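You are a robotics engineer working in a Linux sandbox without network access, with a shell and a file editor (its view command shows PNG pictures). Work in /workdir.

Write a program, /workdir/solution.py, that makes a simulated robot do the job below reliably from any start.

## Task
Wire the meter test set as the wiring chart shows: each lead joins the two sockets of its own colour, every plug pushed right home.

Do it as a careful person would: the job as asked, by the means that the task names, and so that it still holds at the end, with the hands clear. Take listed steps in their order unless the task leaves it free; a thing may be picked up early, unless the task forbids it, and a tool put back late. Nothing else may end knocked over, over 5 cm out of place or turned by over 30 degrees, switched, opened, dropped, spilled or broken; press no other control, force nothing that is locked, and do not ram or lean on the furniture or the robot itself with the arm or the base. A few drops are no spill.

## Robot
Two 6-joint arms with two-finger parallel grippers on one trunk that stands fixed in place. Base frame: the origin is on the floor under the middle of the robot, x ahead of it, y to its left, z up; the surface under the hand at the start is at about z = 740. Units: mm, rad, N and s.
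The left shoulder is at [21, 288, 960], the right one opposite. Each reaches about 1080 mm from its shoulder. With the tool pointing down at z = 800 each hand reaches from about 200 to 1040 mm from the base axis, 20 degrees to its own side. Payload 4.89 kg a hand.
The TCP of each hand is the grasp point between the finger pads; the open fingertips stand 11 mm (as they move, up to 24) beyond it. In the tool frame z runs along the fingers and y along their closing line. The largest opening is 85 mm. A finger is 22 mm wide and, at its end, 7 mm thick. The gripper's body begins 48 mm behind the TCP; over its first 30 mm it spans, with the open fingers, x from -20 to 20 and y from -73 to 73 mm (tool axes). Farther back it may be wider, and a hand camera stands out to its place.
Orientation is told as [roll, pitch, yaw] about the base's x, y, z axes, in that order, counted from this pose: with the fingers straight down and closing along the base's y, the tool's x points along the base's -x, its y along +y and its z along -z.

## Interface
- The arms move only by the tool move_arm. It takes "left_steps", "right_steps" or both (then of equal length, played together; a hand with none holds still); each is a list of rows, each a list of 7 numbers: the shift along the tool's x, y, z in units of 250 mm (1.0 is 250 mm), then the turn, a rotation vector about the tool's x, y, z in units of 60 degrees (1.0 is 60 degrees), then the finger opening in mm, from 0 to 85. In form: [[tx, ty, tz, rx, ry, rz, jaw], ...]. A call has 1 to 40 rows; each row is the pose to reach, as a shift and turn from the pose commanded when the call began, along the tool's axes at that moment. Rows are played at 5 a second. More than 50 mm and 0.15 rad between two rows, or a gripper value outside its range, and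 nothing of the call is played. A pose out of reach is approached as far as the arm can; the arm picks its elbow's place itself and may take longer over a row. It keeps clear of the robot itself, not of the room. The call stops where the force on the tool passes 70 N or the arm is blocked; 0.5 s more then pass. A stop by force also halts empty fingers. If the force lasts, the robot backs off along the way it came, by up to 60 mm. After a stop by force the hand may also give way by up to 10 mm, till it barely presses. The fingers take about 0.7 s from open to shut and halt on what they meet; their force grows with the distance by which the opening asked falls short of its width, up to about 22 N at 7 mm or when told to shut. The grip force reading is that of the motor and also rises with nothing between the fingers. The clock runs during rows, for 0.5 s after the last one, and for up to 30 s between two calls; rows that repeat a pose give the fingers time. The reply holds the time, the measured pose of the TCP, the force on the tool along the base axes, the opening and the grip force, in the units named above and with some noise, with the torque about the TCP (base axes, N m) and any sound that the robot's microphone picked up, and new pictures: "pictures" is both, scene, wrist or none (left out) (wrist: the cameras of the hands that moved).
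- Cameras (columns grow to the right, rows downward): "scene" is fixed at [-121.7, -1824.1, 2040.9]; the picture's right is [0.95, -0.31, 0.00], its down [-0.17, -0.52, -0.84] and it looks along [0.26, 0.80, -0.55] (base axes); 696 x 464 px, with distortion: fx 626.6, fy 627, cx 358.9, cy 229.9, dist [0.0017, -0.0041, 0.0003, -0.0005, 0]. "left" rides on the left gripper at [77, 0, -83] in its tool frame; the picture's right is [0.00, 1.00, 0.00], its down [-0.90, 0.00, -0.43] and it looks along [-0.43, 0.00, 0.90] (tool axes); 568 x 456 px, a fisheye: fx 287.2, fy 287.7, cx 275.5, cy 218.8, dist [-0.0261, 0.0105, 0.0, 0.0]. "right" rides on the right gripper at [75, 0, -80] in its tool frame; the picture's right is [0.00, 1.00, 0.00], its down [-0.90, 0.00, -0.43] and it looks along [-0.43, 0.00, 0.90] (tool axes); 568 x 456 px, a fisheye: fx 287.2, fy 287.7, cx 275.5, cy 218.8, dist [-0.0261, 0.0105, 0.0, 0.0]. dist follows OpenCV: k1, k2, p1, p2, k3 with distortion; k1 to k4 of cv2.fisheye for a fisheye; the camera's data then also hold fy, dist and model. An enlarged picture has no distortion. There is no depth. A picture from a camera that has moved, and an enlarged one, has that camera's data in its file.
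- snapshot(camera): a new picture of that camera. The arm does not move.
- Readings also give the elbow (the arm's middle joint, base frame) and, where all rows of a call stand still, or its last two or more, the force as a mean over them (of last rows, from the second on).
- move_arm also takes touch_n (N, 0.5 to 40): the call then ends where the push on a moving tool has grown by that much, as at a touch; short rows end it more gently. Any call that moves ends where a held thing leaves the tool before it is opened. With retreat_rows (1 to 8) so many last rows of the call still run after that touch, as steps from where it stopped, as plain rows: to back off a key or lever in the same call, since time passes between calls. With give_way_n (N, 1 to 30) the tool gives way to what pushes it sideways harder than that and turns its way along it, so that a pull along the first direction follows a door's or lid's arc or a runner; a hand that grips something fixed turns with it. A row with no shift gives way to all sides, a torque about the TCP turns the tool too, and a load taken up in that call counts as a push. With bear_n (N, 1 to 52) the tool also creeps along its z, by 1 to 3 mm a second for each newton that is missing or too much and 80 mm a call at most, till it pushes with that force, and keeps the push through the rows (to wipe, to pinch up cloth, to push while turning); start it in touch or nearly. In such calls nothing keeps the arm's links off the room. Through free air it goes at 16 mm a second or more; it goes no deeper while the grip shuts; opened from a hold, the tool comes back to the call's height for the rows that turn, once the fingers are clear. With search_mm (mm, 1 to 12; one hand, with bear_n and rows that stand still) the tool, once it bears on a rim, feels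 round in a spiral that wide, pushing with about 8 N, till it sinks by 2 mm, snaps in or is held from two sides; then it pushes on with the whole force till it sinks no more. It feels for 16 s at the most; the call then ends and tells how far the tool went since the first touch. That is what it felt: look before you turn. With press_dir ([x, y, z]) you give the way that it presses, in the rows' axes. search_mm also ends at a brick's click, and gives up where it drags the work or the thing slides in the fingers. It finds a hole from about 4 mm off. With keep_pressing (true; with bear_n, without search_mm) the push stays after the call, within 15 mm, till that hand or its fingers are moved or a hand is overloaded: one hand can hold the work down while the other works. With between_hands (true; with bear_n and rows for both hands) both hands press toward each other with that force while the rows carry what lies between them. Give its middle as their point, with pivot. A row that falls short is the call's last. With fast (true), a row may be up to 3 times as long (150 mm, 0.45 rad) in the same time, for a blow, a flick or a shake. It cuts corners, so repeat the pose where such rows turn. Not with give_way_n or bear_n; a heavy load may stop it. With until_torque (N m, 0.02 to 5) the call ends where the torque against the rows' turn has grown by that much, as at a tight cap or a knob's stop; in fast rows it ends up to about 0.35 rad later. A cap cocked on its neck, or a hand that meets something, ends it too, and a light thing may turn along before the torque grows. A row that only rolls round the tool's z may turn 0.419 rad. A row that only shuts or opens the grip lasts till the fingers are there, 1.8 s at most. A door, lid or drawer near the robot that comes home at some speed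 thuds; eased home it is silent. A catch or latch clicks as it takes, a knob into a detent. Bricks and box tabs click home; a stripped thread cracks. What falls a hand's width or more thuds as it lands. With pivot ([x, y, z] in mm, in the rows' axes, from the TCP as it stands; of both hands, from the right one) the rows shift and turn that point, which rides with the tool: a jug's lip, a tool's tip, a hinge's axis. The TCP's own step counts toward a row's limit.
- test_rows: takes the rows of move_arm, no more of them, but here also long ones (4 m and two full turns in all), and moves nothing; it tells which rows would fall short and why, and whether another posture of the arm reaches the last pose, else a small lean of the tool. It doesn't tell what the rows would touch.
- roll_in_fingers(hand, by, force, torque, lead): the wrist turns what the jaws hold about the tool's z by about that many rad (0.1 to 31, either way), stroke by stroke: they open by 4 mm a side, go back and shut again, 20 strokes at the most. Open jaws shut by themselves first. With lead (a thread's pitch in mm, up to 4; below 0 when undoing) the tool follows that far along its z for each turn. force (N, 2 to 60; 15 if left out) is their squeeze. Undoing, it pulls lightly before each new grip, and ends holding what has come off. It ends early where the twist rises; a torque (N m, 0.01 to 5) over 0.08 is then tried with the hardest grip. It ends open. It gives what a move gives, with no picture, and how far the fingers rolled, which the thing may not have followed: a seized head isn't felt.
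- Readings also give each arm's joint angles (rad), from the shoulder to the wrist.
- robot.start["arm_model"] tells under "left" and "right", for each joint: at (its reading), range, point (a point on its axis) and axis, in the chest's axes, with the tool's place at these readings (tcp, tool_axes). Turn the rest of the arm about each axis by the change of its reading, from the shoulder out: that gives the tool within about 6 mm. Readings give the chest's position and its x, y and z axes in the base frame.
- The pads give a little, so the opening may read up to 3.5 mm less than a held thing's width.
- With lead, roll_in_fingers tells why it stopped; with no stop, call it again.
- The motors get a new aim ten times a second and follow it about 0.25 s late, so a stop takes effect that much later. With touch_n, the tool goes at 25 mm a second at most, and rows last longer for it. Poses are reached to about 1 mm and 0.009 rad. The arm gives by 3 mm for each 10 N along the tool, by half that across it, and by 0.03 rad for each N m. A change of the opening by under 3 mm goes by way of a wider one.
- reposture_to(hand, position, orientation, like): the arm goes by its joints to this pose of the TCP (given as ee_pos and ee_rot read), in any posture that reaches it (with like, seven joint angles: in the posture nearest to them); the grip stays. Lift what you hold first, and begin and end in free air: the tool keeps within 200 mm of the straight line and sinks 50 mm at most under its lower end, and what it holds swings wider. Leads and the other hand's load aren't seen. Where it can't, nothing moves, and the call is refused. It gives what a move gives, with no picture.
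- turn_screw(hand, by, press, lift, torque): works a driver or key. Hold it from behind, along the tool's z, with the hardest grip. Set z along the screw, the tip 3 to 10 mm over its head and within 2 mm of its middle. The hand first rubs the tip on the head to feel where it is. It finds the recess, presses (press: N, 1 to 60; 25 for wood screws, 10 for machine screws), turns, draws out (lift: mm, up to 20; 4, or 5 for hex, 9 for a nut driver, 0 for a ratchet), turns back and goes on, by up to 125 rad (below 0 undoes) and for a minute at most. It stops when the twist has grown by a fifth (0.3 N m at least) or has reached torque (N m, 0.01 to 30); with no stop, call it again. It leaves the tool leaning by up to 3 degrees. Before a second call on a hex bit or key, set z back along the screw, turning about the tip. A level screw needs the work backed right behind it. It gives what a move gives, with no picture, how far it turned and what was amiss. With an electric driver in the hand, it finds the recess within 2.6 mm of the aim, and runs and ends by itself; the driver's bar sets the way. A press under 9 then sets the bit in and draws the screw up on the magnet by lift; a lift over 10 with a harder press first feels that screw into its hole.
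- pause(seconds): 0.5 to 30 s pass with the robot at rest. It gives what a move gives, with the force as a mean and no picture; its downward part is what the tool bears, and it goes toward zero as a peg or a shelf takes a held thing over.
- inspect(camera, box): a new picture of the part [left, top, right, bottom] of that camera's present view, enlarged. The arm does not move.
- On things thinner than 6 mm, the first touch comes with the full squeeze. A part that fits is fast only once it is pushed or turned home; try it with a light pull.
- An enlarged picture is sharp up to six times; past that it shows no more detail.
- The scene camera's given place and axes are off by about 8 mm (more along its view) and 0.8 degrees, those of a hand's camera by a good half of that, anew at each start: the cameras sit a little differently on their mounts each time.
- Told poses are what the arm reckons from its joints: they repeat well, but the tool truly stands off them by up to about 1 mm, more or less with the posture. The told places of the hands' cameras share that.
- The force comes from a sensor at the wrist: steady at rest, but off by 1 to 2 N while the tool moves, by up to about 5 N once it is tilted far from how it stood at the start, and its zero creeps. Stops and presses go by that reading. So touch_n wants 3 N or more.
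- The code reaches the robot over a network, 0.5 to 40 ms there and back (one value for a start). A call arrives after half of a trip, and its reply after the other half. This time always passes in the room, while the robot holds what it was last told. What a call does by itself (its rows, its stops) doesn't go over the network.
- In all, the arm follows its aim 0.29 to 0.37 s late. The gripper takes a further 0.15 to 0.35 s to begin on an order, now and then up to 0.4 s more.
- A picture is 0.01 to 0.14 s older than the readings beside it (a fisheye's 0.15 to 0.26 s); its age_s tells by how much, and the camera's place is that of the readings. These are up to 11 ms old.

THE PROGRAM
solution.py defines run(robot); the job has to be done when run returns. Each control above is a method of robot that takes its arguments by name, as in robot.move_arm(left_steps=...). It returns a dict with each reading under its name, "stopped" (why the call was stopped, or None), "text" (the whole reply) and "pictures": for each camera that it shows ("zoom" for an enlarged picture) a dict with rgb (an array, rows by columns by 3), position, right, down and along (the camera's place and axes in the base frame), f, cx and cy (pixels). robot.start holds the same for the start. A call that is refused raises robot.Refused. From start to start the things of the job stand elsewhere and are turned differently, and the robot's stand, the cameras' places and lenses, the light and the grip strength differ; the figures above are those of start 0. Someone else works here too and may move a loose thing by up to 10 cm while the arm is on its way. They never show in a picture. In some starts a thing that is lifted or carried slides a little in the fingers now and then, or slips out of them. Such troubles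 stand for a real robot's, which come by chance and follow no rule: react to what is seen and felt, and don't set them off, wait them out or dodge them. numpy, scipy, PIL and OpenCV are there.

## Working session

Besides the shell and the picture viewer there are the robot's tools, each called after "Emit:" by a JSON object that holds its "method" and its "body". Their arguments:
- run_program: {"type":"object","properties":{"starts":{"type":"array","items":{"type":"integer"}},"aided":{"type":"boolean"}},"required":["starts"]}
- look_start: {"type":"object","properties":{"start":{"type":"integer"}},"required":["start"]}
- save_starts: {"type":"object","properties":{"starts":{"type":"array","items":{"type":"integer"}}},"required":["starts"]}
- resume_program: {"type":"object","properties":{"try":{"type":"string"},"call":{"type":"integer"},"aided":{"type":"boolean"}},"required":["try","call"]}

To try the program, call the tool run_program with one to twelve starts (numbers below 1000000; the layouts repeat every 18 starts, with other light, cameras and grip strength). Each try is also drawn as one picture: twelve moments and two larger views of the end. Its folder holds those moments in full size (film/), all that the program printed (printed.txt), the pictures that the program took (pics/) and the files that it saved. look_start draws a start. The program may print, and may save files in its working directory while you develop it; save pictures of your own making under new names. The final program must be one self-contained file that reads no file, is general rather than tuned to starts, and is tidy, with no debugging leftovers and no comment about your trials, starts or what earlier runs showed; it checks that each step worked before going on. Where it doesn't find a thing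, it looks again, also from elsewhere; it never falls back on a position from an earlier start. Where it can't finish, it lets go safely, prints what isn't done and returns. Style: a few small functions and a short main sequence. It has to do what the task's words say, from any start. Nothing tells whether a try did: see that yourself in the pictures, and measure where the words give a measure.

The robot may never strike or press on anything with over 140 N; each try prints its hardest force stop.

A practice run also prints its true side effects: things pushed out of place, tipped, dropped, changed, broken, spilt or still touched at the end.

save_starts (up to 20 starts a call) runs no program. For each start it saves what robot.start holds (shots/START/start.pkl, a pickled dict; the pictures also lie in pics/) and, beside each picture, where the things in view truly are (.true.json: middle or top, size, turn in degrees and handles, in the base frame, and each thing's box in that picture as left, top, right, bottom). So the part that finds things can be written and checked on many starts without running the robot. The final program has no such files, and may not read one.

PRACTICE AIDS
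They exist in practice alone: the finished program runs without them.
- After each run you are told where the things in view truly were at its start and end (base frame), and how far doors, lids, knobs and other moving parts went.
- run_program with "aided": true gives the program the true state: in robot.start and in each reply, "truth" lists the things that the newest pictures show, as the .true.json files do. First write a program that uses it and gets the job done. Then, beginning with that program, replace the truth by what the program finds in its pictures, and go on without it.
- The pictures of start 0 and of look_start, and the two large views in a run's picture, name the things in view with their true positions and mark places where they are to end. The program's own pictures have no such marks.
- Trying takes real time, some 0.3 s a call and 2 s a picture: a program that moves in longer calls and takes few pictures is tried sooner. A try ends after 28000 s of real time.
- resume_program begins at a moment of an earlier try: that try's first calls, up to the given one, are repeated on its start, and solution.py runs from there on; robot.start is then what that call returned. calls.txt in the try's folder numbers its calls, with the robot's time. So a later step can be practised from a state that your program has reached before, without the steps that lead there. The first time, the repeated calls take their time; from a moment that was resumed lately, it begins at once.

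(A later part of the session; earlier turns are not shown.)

View /workdir/v/m.png

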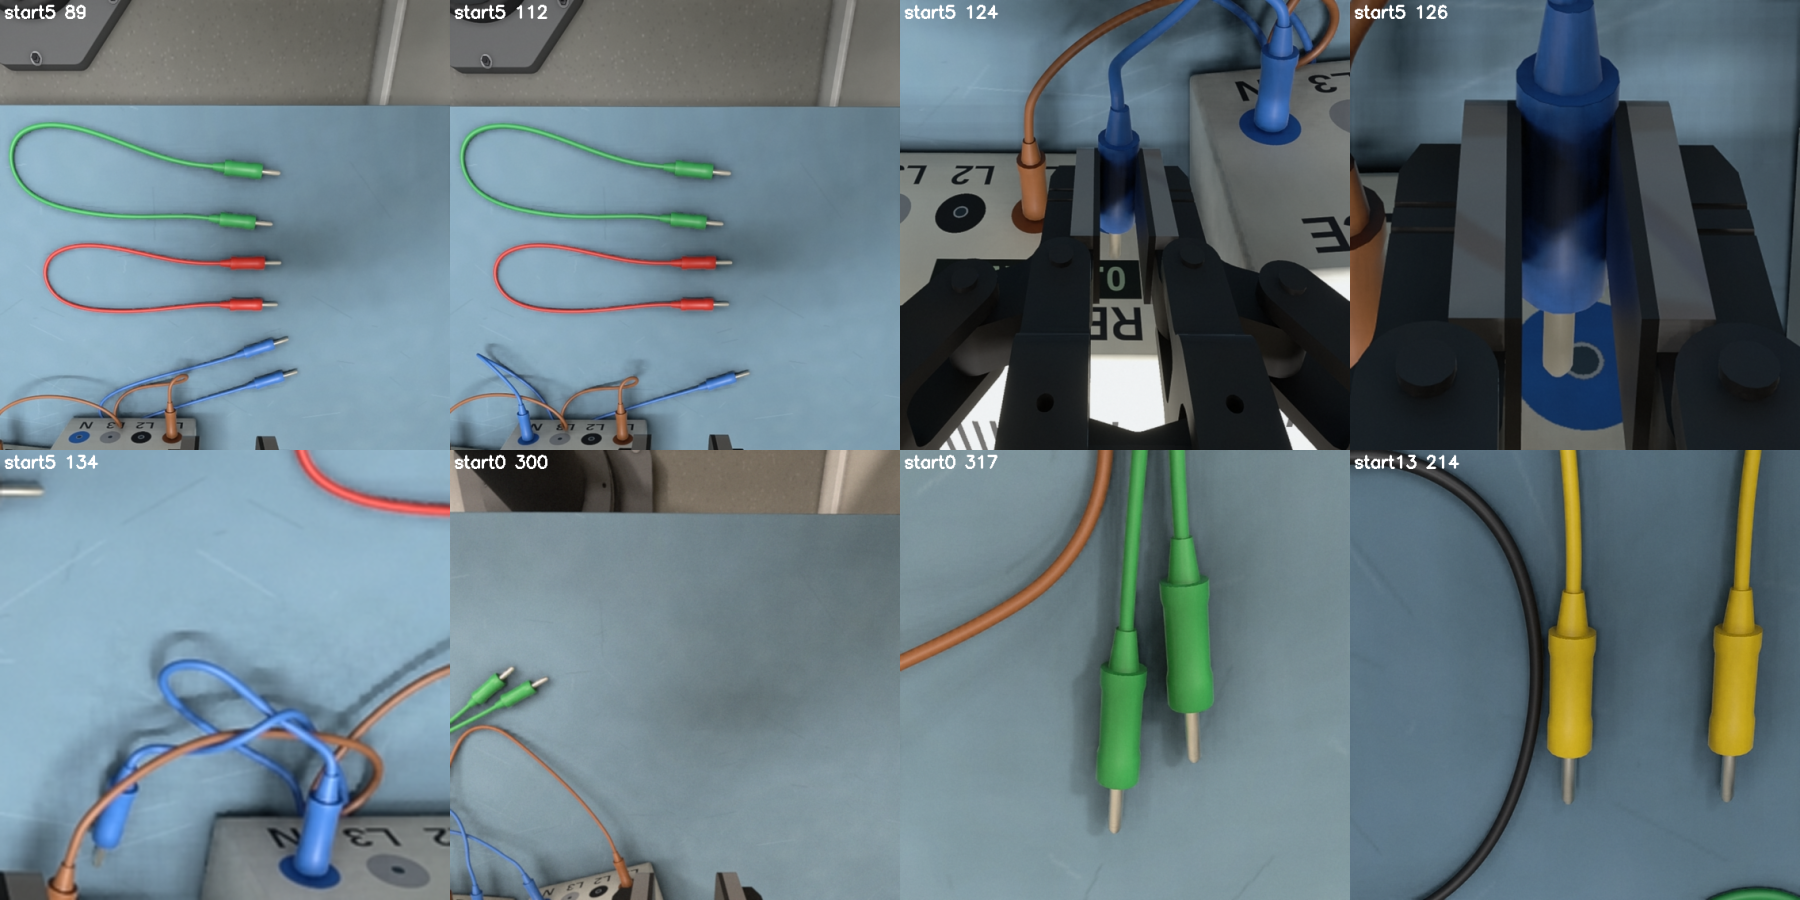

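```bash
cd /workdir && ls dev runs && wc -l dev/*.py && cat dev/a_panels.py
```

```text
dev:
a_panels.py
b_bench.py
base.py
bench.py
c_hand.py
cal0.pkl
cal5.pkl
cam.py
consts.py
core.py
d_main1.py
dbg.py
e1.py
e2.py
e3.py
e4.py
e5.py
idx.py
mont.py
show.py
t1.py
t2.py
t3.py
t4.py
util.py

runs:
002_start1
003_start0
004_start1
004_start10
004_start12
004_start13
004_start2
004_start4
004_start5
004_start7
005_start0
005_start5
006_start0
007_start0
008_start0
008_start13
008_start14
008_start5
  169 dev/a_panels.py
   80 dev/b_bench.py
   47 dev/base.py
   51 dev/bench.py
  116 dev/c_hand.py
   25 dev/cam.py
    3 dev/consts.py
  230 dev/core.py
  100 dev/d_main1.py
    9 dev/dbg.py
   15 dev/e1.py
   10 dev/e2.py
   29 dev/e3.py
   27 dev/e4.py
   13 dev/e5.py
    8 dev/idx.py
   12 dev/mont.py
    9 dev/show.py
   15 dev/t1.py
   26 dev/t2.py
   22 dev/t3.py
   22 dev/t4.py
    6 dev/util.py
 1044 total
"""Wires the meter test set: every lead joins the two sockets of its own colour."""
import cv2
import numpy as np
from scipy.optimize import least_squares
from scipy.spatial.transform import Rotation

BENCH_Z = 740.0
SOCKET_HEIGHT, SOCKET_PITCH, DISC_RADIUS = 43.0, 34.0, 11.0
UP = np.array([0.0, 0.0, 1.0])
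TOOL_DOWN = np.diag([-1.0, 1.0, -1.0])

# The sockets of each instrument from left to right, as on the wiring chart.
CHART = {
    "source": ["brown", "black", "grey", "blue"],
    "meter": ["blue", "brown", "black", "grey", "red", "yellow", "green"],
    "load": ["green", "red", "yellow"],
}
PRINT_RGB = {"brown": (135, 78, 42), "black": (32, 32, 32), "grey": (140, 140, 142),
             "blue": (42, 95, 180), "red": (195, 38, 38), "yellow": (220, 190, 40),
             "green": (45, 145, 68), "panel": (180, 178, 170)}
# Each lead's tint (see tints) less that of the bench top.
LEAD_TINT = {"brown": (0.52, -0.36, -0.22), "black": (0.16, -0.08, -0.7), "grey": (0.17, -0.09, 0.18),
             "blue": (-0.24, 0.31, -0.1), "red": (1.1, -0.18, -0.25), "yellow": (0.26, -0.75, 0.12),
             "green": (-0.45, -0.55, -0.2)}


def heading(yaw):
    return np.array([np.cos(yaw), np.sin(yaw), 0.0])


def leftward(yaw):
    return heading(yaw + np.pi / 2)


def tool_axes(yaw=0.0, lean=0.0):
    """Fingers down, swung forward by lean, the whole turned by yaw."""
    return Rotation.from_euler("yz", [-lean, yaw]).as_matrix() @ TOOL_DOWN


class View:
    """A picture with its camera's pose, corrected by the mount's error (shift, turn)."""

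    def __init__(self, picture, mount=np.zeros(6)):
        self.picture = picture
        told = np.array([picture[k] for k in ("right", "down", "along")], float).T
        self.position = np.array(picture["position"], float) + told @ mount[:3]
        self.axes = told @ Rotation.from_rotvec(mount[3:]).as_matrix()
        self.focal = np.array([picture["f"], picture.get("fy", picture["f"])])
        self.centre = np.array([picture["cx"], picture["cy"]])
        self.log_rgb = None

    def project(self, points):
        q = (np.asarray(points, float) - self.position) @ self.axes
        if self.picture.get("model") == "fisheye":
            off = np.maximum(np.hypot(q[..., 0], q[..., 1]), 1e-9)
            angle = np.arctan2(off, q[..., 2])
            bent = angle * np.polyval([*self.picture["dist"][3::-1], 1.0], angle ** 2)
            scale = bent / off
        else:
            scale = 1 / np.maximum(q[..., 2], 1e-3)
        return q[..., :2] * scale[..., None] * self.focal + self.centre

    def sample(self, points):
        """Log colours where these points appear; NaN outside the picture."""
        if self.log_rgb is None:
            self.log_rgb = np.log(self.picture["rgb"].astype(np.float32) + 20)
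        uv = self.project(points).astype(np.float32)
        grid = uv.reshape(-1, uv.shape[-2], 2)
        out = cv2.remap(self.log_rgb, grid, None, cv2.INTER_LINEAR, borderValue=[np.nan] * 3)
        return out.reshape(*uv.shape[:-1], 3)


def plane_grid(origin, first, second, half_first, half_second, step):
    a = np.arange(-half_first, half_first + step / 2, step)
    b = np.arange(-half_second, half_second + step / 2, step)
    return origin + a[:, None, None] * first + b[None, :, None] * second


def socket_offsets(name):
    count = len(CHART[name])
    return ((count - 1) / 2 - np.arange(count)) * SOCKET_PITCH


def socket_places(name, panel):
    """panel is the middle of the row of sockets and the yaw of the way into them."""
    return panel[:3] + socket_offsets(name)[:, None] * leftward(panel[3])


def match_panel(view, name, around, half_x, half_y):
    """The place near `around` that best shows this instrument's row of colours, and its score."""
    along = socket_offsets(name)
    gaps = np.r_[along + SOCKET_PITCH / 2, along[-1] - SOCKET_PITCH / 2]
    offsets = np.r_[along - 4, along + 4, gaps]
    wanted = np.log(np.array([PRINT_RGB[c] for c in CHART[name] * 2 + ["panel"] * len(gaps)]) + 20.0)
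    wanted = (wanted - wanted.mean(0)).astype(np.float32)
    step, best = 2.0, (-1.0, None)
    shifts = np.round((offsets - offsets.min()) / step).astype(int)
    for yaw in np.radians(np.arange(-24, 25, 2)):
        grid = plane_grid(around, heading(yaw), leftward(yaw), half_x, half_y + offsets.max(), step)
        image = cv2.GaussianBlur(view.sample(grid), (5, 3), 0)
        width = image.shape[1] - shifts.max()
        seen = np.stack([image[:, s:s + width] for s in shifts])
        seen -= seen.mean(0)
        score = np.einsum("kijc,kc->ij", seen, wanted) / np.linalg.norm(wanted)
        score = np.nan_to_num(score / np.sqrt(np.einsum("kijc,kijc->ij", seen, seen) + 0.3))
        i, j = np.unravel_index(score.argmax(), score.shape)
        if score[i, j] > best[0]:
            best = (score[i, j], np.r_[grid[i, j] - offsets.min() * leftward(yaw), yaw])
    return best


def fit_disc(view, centre, yaw):
    """The middle of the coloured disc near `centre`, in the panel's plane; None if unclear."""
    side = leftward(yaw)
    angles = np.linspace(0, 2 * np.pi, 60, endpoint=False)
    ring = np.c_[np.cos(angles), np.sin(angles)]
    spokes = ring @ np.array([side, UP])
    for reach in (3.0, 1.2):
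        radii = np.arange(DISC_RADIUS - reach, DISC_RADIUS + reach, 0.1)
        profile = cv2.blur(view.sample(centre + spokes[:, None] * radii[:, None]), (5, 1))
        slope = np.linalg.norm(np.gradient(profile, axis=1), axis=2)
        if np.isnan(slope).any():
            return None
        weight = np.clip(slope - 0.6 * slope.max(1, keepdims=True), 0, None) + 1e-12
        edge = weight @ radii / weight.sum(1)
        fit = least_squares(lambda p: ring @ p[:2] + p[2] - edge, [0, 0, DISC_RADIUS],
                            loss="cauchy", f_scale=0.15)
        centre = centre + fit.x[0] * side + fit.x[1] * UP
    return centre if np.mean(np.abs(fit.fun) < 0.3) > 0.8 else None


def sight_sockets(view, name, panel, slack):
    """Pixel places of the sockets that this view shows clearly, by their number in the row."""
    side, step = leftward(panel[3]), 0.5
    radius = np.hypot(*np.mgrid[-27:28, -27:28]) * step
    rim = (radius > DISC_RADIUS) & (radius < DISC_RADIUS + 3)
    kernel = np.float32((radius < DISC_RADIUS) / np.sum(radius < DISC_RADIUS) - rim / rim.sum())
    places, total = socket_places(name, panel), 0
    for colour, place in zip(CHART[name], places):
        patch = view.sample(plane_grid(place, side, UP, slack + 13.5, slack + 13.5, step))
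        contrast = np.log(np.add(PRINT_RGB[colour], 20) / np.add(PRINT_RGB["panel"], 20))
        likeness, seen = np.float32(np.nan_to_num(patch @ contrast)), np.float32(~np.isnan(patch[..., 0]))
        whole = cv2.filter2D(seen, -1, np.abs(kernel)) > 1.99
        total = total + (cv2.filter2D(likeness, -1, kernel) * whole)[27:-27, 27:-27]
    shift = np.array(np.unravel_index(total.argmax(), total.shape)) * step - slack
    found = {k: fit_disc(view, place + shift @ [side, UP], panel[3]) for k, place in enumerate(places)}
    return {k: view.project(place) for k, place in found.items() if place is not None}


def adjust(pictures, mount, panels, slack):
    """The camera's mount error and the panels' poses that best explain the (picture, name) pairs."""
    sightings = [(p, name, sight_sockets(View(p, mount), name, panels[name], slack)) for p, name in pictures]
    sightings = [s for s in sightings if s[2]]
    names = sorted({name for _, name, _ in sightings})

    def misfit(x):
        out = [x[:3] / 20, x[3:6] * 5]
        for picture, name, pixels in sightings:
            view, panel = View(picture, x[:6]), x[6 + 4 * names.index(name):][:4]
            places = socket_places(name, panel)[list(pixels)]
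            size = np.linalg.norm(places - view.position, axis=1, keepdims=True) / picture["f"]
            out.append(((view.project(places) - list(pixels.values())) * size).ravel())
        return np.concatenate(out)

    start = np.concatenate([mount] + [panels[name] for name in names])
    fit = least_squares(misfit, start, loss="soft_l1", f_scale=0.3, x_scale="jac")
    return fit.x[:6], dict(zip(names, fit.x[6:].reshape(-1, 4))), np.median(np.abs(fit.fun[6:]))
```

```bash
cd /workdir && cat dev/b_bench.py dev/c_hand.py dev/dbg.py
```

```text
def tints(log_rgb):
    """Red against green, blue against green, and lightness."""
    return log_rgb @ np.float32([[1, 0, 1 / 3], [-1, -1, 1 / 3], [0, 1, 1 / 3]])


def bench_tint(tint):
    """The tint of the blue bench top, from a patch that shows a good deal of it."""
    tint = tint[~np.isnan(tint[..., 0])]
    blueness = tint[:, 1] - tint[:, 0]
    return np.median(tint[np.abs(blueness - np.percentile(blueness, 75)) < 0.06], axis=0)


def likeness(tint, colour):
    """From 0 to 1: how far tints, taken relative to the bench, are those of this lead."""
    weight = np.float32([1, 1, 0.35 if colour in ("black", "grey") else 0.1])
    wanted, tint = np.float32(LEAD_TINT[colour]) * weight, tint * weight
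    share = np.clip(tint @ wanted / (wanted @ wanted), 0, 1.4)
    off = np.linalg.norm(tint - share[..., None] * wanted, axis=-1)
    tolerance = 0.04 + 0.2 * np.linalg.norm(wanted)
    return np.nan_to_num(np.clip(share * 2 - 0.35, 0, 1) * np.exp(-(off / tolerance) ** 4))


def plug_kernel(yaw, step):
    """Rewards a barrel with a cable behind it and none of its colour beside or ahead of it."""
    x, y = np.mgrid[-44:44 + step / 2:step, -44:44 + step / 2:step]
    along, across = x * np.cos(yaw) + y * np.sin(yaw), np.abs(y * np.cos(yaw) - x * np.sin(yaw))

    def zone(back, front, inner, outer):
        inside = (np.clip(np.minimum(along - back, front - along) / step + 0.5, 0, 1)
                  * np.clip(np.minimum(across - inner, outer - across) / step + 0.5, 0, 1))
        return inside / inside.sum()

    return np.float32(0.75 * zone(-15, 15, -9, 5.5) + 0.25 * zone(-36, -18, -9, 2)
                      - 0.4 * zone(-15, 15, 6.5, 10) - 0.2 * zone(-28, -18, 5, 9)
                      - 0.25 * zone(18, 28, 2.5, 7) - 0.25 * zone(22, 43, -9, 2))


def match_plugs(image, grid, yaws, least):
    """(score, barrel's middle, yaw of the pin) of the plugs in a likeness map, the best first."""
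    step = np.linalg.norm(grid[1, 0] - grid[0, 0])
    scores = np.stack([cv2.filter2D(np.float32(image), -1, plug_kernel(yaw, step),
                                    borderType=cv2.BORDER_CONSTANT) for yaw in yaws])
    best, plugs = scores.max(0), []
    while best.max() > least:
        i, j = np.unravel_index(best.argmax(), best.shape)
        plugs.append((float(best[i, j]), grid[i, j], yaws[scores[:, i, j].argmax()]))
        offset = grid - grid[i, j]
        best[(np.abs(offset @ heading(plugs[-1][2])) < 28) & (np.abs(offset @ leftward(plugs[-1][2])) < 9)] = 0
    return plugs


def solids(panels, filled):
    """Boxes (middle, yaw, half sizes) round the instruments and the plugs that stand in them."""
    boxes = [(p[:3] + heading(p[3]) * 62 + UP * 9, p[3], np.array([64, socket_offsets(name)[0] + 24, 53]))
             for name, p in panels.items()]
    for name, k in filled:
        panel = panels[name]
        boxes.append((socket_places(name, panel)[k] - heading(panel[3]) * 22, panel[3], np.array([22, 7, 7])))
    return boxes


def box_axes(yaw):
    return np.array([heading(yaw), leftward(yaw), UP])


def bench_map(view, hand, grid, boxes):
    """Tints over a level grid, less the bench's own; NaN where the hand or a box is in the way."""
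    tint = tints(view.sample(grid))
    sight = (grid - view.position) @ hand.axes
    edge = np.array([16.0, 0.0, FINGER_REACH]) - (view.position - hand.position) @ hand.axes
    hidden = np.uint8(sight[..., 0] * edge[2] < sight[..., 2] * edge[0])
    cells = np.linalg.pinv([grid[0, 1] - grid[0, 0], grid[1, 0] - grid[0, 0]])
    for middle, yaw, half in boxes:
        corners = middle + (CUBE * (half + 3)) @ box_axes(yaw) - view.position
        shadow = view.position + corners * (grid[0, 0, 2] - view.position[2]) / corners[:, 2:]
        cv2.fillConvexPoly(hidden, cv2.convexHull(np.int32((shadow - grid[0, 0]) @ cells)), 1)
    tint[hidden > 0] = np.nan
    return tint - bench_tint(tint)


class Hand:
    """One arm with its gripper and camera. A pose is (position, yaw, lean) in the base frame."""

    def __init__(self, robot, name):
        self.robot, self.name, self.reading = robot, name, robot.start
        self.base = np.add(robot.start["chest position"], robot.start["arm_model"][name]["point"][0])
        self.side = 1 if name == "left" else -1
        self.jaw, self.mount, self.panels = 85.0, np.zeros(6), {}
        self.aim, self.aim_axes = self.position, self.axes
        self.lens = dict(robot.start["pictures"][name])
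        camera = View(self.lens)
        self.camera_position = (camera.position - self.position) @ self.axes
        self.camera_axes = self.axes.T @ camera.axes

    def read(self, what):
        return np.array(self.reading[f"{self.name}_{what}"], float)

    @property
    def position(self):
        return self.read("ee_pos")

    @property
    def axes(self):
        return Rotation.from_euler("xyz", self.read("ee_rot")).as_matrix() @ TOOL_DOWN

    @property
    def pose(self):
        _, pitch, yaw = self.read("ee_rot")
        return self.position, self.twist(self.position, yaw) + self.bearing(self.position), -pitch

    def span(self, position):
        return np.linalg.norm((position - self.base)[:2])

    def bearing(self, position):
        """The direction in which the arm's links lie when the hand is there."""
        x, y, _ = position - self.base
        return np.arctan2(y, x) + self.side * np.arcsin(min(1.0, WRIST_OFFSET / self.span(position)))

    def twist(self, position, yaw):
        """How far the last joint is turned from its middle in that pose."""
        return (yaw - self.bearing(position) + np.pi) % (2 * np.pi) - np.pi

    def reaches(self, position, yaw):
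        return MIN_SPAN < self.span(position) < MAX_SPAN and abs(self.twist(position, yaw)) < MAX_TWIST

    def waypoints(self, path, step):
        here, points = np.r_[self.aim, self.pose[1:]], []
        for position, yaw, lean in path:
            there = np.r_[position, self.bearing(position) + self.twist(position, yaw), lean]
            change = there - here
            count = int(max(np.linalg.norm(change[:3]) / step, np.linalg.norm(change[3:]) / 0.13)) + 1
            points += [here + change * k / count for k in range(1, count + 1)]
            here = there
        return points

    def row(self, point):
        turn = Rotation.from_matrix(self.aim_axes.T @ tool_axes(*point[3:])).as_rotvec()
        return [*((point[:3] - self.aim) @ self.aim_axes / 250).tolist(), *(turn * 3 / np.pi).tolist(), self.jaw]

    def play(self, rows, **options):
        self.reading = self.robot.move_arm(**{f"{self.name}_steps": rows}, **options)
        return self.reading["stopped"]

    def move(self, *path, step=45.0, hold=0, **options):
        """Follows the poses; returns why it was stopped, if it was."""
        points = self.waypoints(path, step)
        points += points[-1:] * hold
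        for first in range(0, len(points), 40):
            part = points[first:first + 40]
            stopped = self.play([self.row(point) for point in part], **options)
            self.follow(part[-1][:3], tool_axes(*part[-1][3:]), stopped)
            if stopped:
                return stopped
        return None

    def follow(self, position, axes, stopped=None):
        """Keeps track of the commanded pose, from which the next rows count."""
        turn = Rotation.from_matrix(axes.T @ self.axes).as_rotvec()
        lost = stopped or np.linalg.norm(self.position - position) > 8
        self.aim = self.position if lost else position + 0.3 * (self.position - position)
        self.aim_axes = axes @ Rotation.from_rotvec(turn * (1 if np.linalg.norm(turn) > 0.03 else 0.3)).as_matrix()

    def grip(self, opening):
        self.jaw = float(opening)
        self.play([[0.0] * 6 + [self.jaw]])

    def travel(self, position, yaw=0.0, lean=0.0):
        """Moves the empty hand, rising over the instruments first."""
        here, yaw_now, lean_now = self.pose
        path = [(position, yaw, lean)]
        if here[2] < CLEAR_Z - 5:
            path.insert(0, (np.r_[here[:2], CLEAR_Z], yaw_now, lean_now))
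        return self.move(*path)

    def park(self):
        return self.travel(self.base + [320, self.side * 80, 140])

    def look(self, points=None):
        """The camera's whole picture, or an enlarged one that takes in these points."""
        if points is None:
            return View(self.robot.snapshot(camera=self.name)["pictures"][self.name], self.mount)
        right, down, along = (self.axes @ self.camera_axes).T
        lens = dict(self.lens, position=self.position + self.axes @ self.camera_position,
                    right=right, down=down, along=along)
        pixels = View(lens, self.mount).project(points)
        size = np.array(lens["rgb"].shape[1::-1])
        low = np.clip(pixels.min(0), 0, size - 40)
        high = np.clip(pixels.max(0), low + 40, size)
        box = [int(v) for v in (*low, *high)]
        return View(self.robot.inspect(camera=self.name, box=box)["pictures"]["zoom"], self.mount)

    def facing(self, target, distance, yaw, lean):
        """The pose from which the camera has the target in the middle of its picture."""
        return target - tool_axes(yaw, lean) @ (self.camera_position + self.camera_axes[:, 2] * distance), yaw, lean


import pickle, time
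np.set_printoptions(precision=2,suppress=True,linewidth=200)
def st(h, tag=''):
    ex=[l[:260] for l in h.reading['text'].split('\n') if not l.startswith(('left','right','time_s','chest'))]
    print(tag, h.name[0], h.reading['time_s'], h.position, 'F', h.read('force'), 'jaw', h.read('opening'), *ex)
def patch_start(robot):
    pics = robot.start.setdefault('pictures', {})
    for n in ('left','right'):
        if n not in pics: pics[n] = robot.snapshot(camera=n)['pictures'][n]
```

```bash
cd /workdir && cat dev/d_main1.py dev/util.py dev/show.py dev/idx.py dev/mont.py
```

```text
FINGER_REACH, WRIST_OFFSET, MIN_SPAN, MAX_SPAN, MAX_TWIST, CLEAR_Z, LEAN = 24.0, 134.0, 230.0, 890.0, 2.9, 890.0, 0.15
CUBE = np.array([[x, y, z] for x in (-1, 1) for y in (-1, 1) for z in (-1, 1)], float)
EX, EY = np.eye(3)[:2]

def find_panels(hand):
    hand.travel(np.array([470, 100, 1000.]), 0, 0.6)
    v = hand.look(); P = {}
    sc, P['meter'] = match_panel(v,'meter',np.array([720,40,783.]),200,220); m = P['meter']
    a, P['source'] = match_panel(v,'source',m[:3]+leftward(m[3])*235,70,60)
    b, P['load'] = match_panel(v,'load',m[:3]-leftward(m[3])*215,70,60)
    print(sc, a, b)
    return P

def calibrate(hand, P, names):
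    pictures = []
    views = [(names[0], 200, -0.6, 0.55), (names[0], 260, 0, 0.05), (names[0], 200, 0.6, 0.55),
             (names[1], 280, 0.4, 0.6), (names[1], 230, 0, 0.1), (names[1], 200, -0.5, 0.5), (names[2], 330, 0, 0.5)]
    for name, d, yaw, lean in views:
        hand.move(hand.facing(P[name][:3], d, P[name][3]+yaw, lean), hold=1)
        pl = socket_places(name, P[name])
        pictures.append((hand.look(np.concatenate([pl+UP*30+EY*35, pl-UP*30-EY*35])).picture, name))
    panels = P
    for slack in (16, 4):
        hand.mount, found, err = adjust(pictures, hand.mount, panels, slack); panels = {**panels, **found}
    hand.panels = panels
    print(hand.name, hand.mount[:3], np.degrees(hand.mount[3:]), panels, err)

def survey(hand, spot, colour, filled):
    hand.travel(np.r_[spot[0] + 20, spot[1], 1010])
    grid = plane_grid(np.r_[spot[:2], 746], EX, EY, 175, 175, 1.0)
    v = hand.look(grid[[0, -1, 175, 175], [175, 175, 0, -1]])
    t = bench_map(v, hand, grid, solids(hand.panels, filled))
    return match_plugs(likeness(t, colour), grid, np.radians(np.arange(0, 360, 10)), 0.5)

def run(robot):
    L, R = Hand(robot,'left'), Hand(robot,'right')
    R.park()
    P = find_panels(L)
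    calibrate(L, P, ['source','meter','load']); L.park()
    calibrate(R, L.panels, ['load','meter','source']); R.park()
    pickle.dump({h.name: dict(mount=h.mount, panels=h.panels) for h in (L,R)}, open('cal.pkl','wb'))
    filled = []; active = R; L.jaw = R.jaw = 22.0
    def use(h):
        nonlocal active
        if h is not active: active.park(); active = h
        return h
    m = L.panels['meter']
    for colour in ['brown','blue','black','red','yellow','green','grey']:
        todo = [(n, k) for n in CHART for k, c in enumerate(CHART[n]) if c == colour]
        expect = m[1] + dict(brown=0,black=0,yellow=0,blue=320,red=320,green=320,grey=-350)[colour]
        for attempt in range(4):
            if not todo: break
            plugs = []
            for y in sorted([m[1]-350, m[1], m[1]+320], key=lambda y: abs(y-expect)):
                spot = np.array([m[0]-190, y, 746])
                h = use(active if active.span(spot) < 720 else min((L,R), key=lambda h: h.span(spot)))
                plugs = survey(h, spot, colour, filled)
                print(colour, 'survey', [(round(s,2), p[:2], round(np.degrees(y))) for s,p,y in plugs[:4]])
                if plugs and plugs[0][0] > 0.6: break
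            if not plugs: continue
            best = max([p for p in plugs[:len(todo)] if p[0] > plugs[0][0]-0.2], key=lambda p: p[1][0])
            _, c, yaw = best
            name, k = min(todo, key=lambda s: np.linalg.norm(socket_places(s[0], L.panels[s[0]])[s[1]] - c))
            sock = socket_places(name, L.panels[name])[k]
            h = use(min((L,R), key=lambda h: max(h.span(c), h.span(sock)) - 80*(h is active)))
            h.travel(np.r_[c[:2], CLEAR_Z], yaw, LEAN)
            grid = plane_grid(c, heading(yaw), leftward(yaw), 60, 50, 0.5)
            v = h.look(grid[[0,0,-1,-1],[0,-1,0,-1]])
            t = bench_map(v, h, grid, solids(h.panels, filled))
            near = match_plugs(likeness(t, colour), grid, yaw*0 + np.radians(np.arange(-14, 15, 2)), 0.4)
            print('  near', h.name, [(round(s,2), p[:2]-c[:2], round(np.degrees(y))) for s,p,y in near[:2]])
            if not near: continue
            _, c, dy = near[0]; yaw += dy
            A = tool_axes(yaw, LEAN)
            g = c - heading(yaw)*3 - A @ [0,0,20.5]
            h.move((g+UP*16, yaw, LEAN))
            if h.move((g-UP*3, yaw, LEAN), step=3, touch_n=3): h.move((h.position+UP*0.7, yaw, LEAN))
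            st(h, '  down')
            h.grip(0)
            box = lambda: h.position + np.array([[-45,-15,20],[25,15,20],[25,-15,10]]) @ h.axes.T
            pan = h.panels[name]; sock = socket_places(name, pan)[k]; n = heading(pan[3])
            p = sock - n*36 - tool_axes(pan[3], LEAN) @ [0,0,20.5]
            h.move((g+UP*65, yaw, LEAN), (p - n*100 + UP*35, pan[3], LEAN), step=30, hold=1); st(h, '  carried')
            h.look(box())
            if h.read('opening') < 9: h.grip(22); continue
            h.move((p - n*25 + UP*40, pan[3], LEAN), step=30)
            h.look(sock + np.array([[0,90,25],[0,-90,25],[0,0,-25]]))
            h.move((p - n*10, pan[3], LEAN), step=20, hold=1)
            h.look(box())
            h.move((p - n*1, pan[3], LEAN), step=20)
            h.play([[0.]*6+[0.]]*3, bear_n=12, search_mm=4, press_dir=(n @ h.aim_axes).tolist())
            print('  depth', box_axes(pan[3]) @ (h.position-p), end=''); st(h)
            h.follow(h.position, h.aim_axes)
            h.grip(22)
            h.move((h.position + UP*45 - n*8, pan[3], LEAN))
            h.look(sock + np.array([[0,90,25],[0,-90,25],[-50,0,0]]))
            filled.append((name, k)); todo.remove((name, k))
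            rest = [q for q in plugs[:2] if q is not best]
            if rest: expect = np.clip(rest[0][1][1], sock[1]-330, sock[1]+330)
    active.park()
import json,glob,cv2,numpy as np
def loadpic(f):
    d=json.load(open(f.replace('.png','.json')))
    d={k:(np.array(v) if isinstance(v,list) else v) for k,v in d.items()}
    d['rgb']=cv2.imread(f)[...,::-1].copy(); return d
def pics(run,pat='*zoom.png'): return sorted(glob.glob(f'/workdir/runs/{run}/pics/{pat}'), key=lambda f:int(f.split('/')[-1].split('_')[0]))
import sys; sys.path.insert(0,'/workdir/dev')
from util import *; from mont import mont
run=sys.argv[1]; cols=int(sys.argv[2]); w=int(sys.argv[3])
fs=[f for f in pics(run,'*.png') if not f.split('/')[-1].startswith('000')]
if len(sys.argv)>4: fs=[f for k in sys.argv[4:] for f in fs if int(f.split('/')[-1].split('_')[0])==int(k)]
ims=[]
for f in fs:
    i=cv2.imread(f); cv2.putText(i,f.split('/')[-1][:-4],(5,22),0,0.7,(255,255,255),2); ims.append(i)
cv2.imwrite('/workdir/v/m.png',mont(ims,cols,w))
import sys; sys.path.insert(0,'/workdir/dev')
from util import *
o=[]
for f in pics(sys.argv[1]):
    d=json.load(open(f.replace('.png','.json')))
    z=d['position'][2]; k='S' if z>1070 and d['along'][2]<-.88 else 'H' if 955<z<985 else 'c' if 897<z<912 and d['f']>1000 else 'i' if z<890 and d['f']>1000 else 'p'
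    o.append(f.split('/')[-1].split('_')[0]+k)
print(' '.join(o))
import sys,pickle,cv2,numpy as np
def mont(ims,cols,w=None):
    H=max(i.shape[0] for i in ims);W=max(i.shape[1] for i in ims)
    out=np.zeros((H*((len(ims)+cols-1)//cols),W*cols,3),np.uint8)
    for k,i in enumerate(ims):
        out[k//cols*H:k//cols*H+i.shape[0],k%cols*W:k%cols*W+i.shape[1]]=i
    if w: out=cv2.resize(out,(w,int(out.shape[0]*w/out.shape[1])),interpolation=cv2.INTER_AREA)
    return out
if __name__=='__main__':
    d=sys.argv[1];cols=int(sys.argv[2])
    ims=[pickle.load(open(f'{d}/p{int(k):03d}.pkl','rb'))['pic']['rgb'][...,::-1] for k in sys.argv[3:]]
    cv2.imwrite('/workdir/v/m.png',mont(ims,cols))
```

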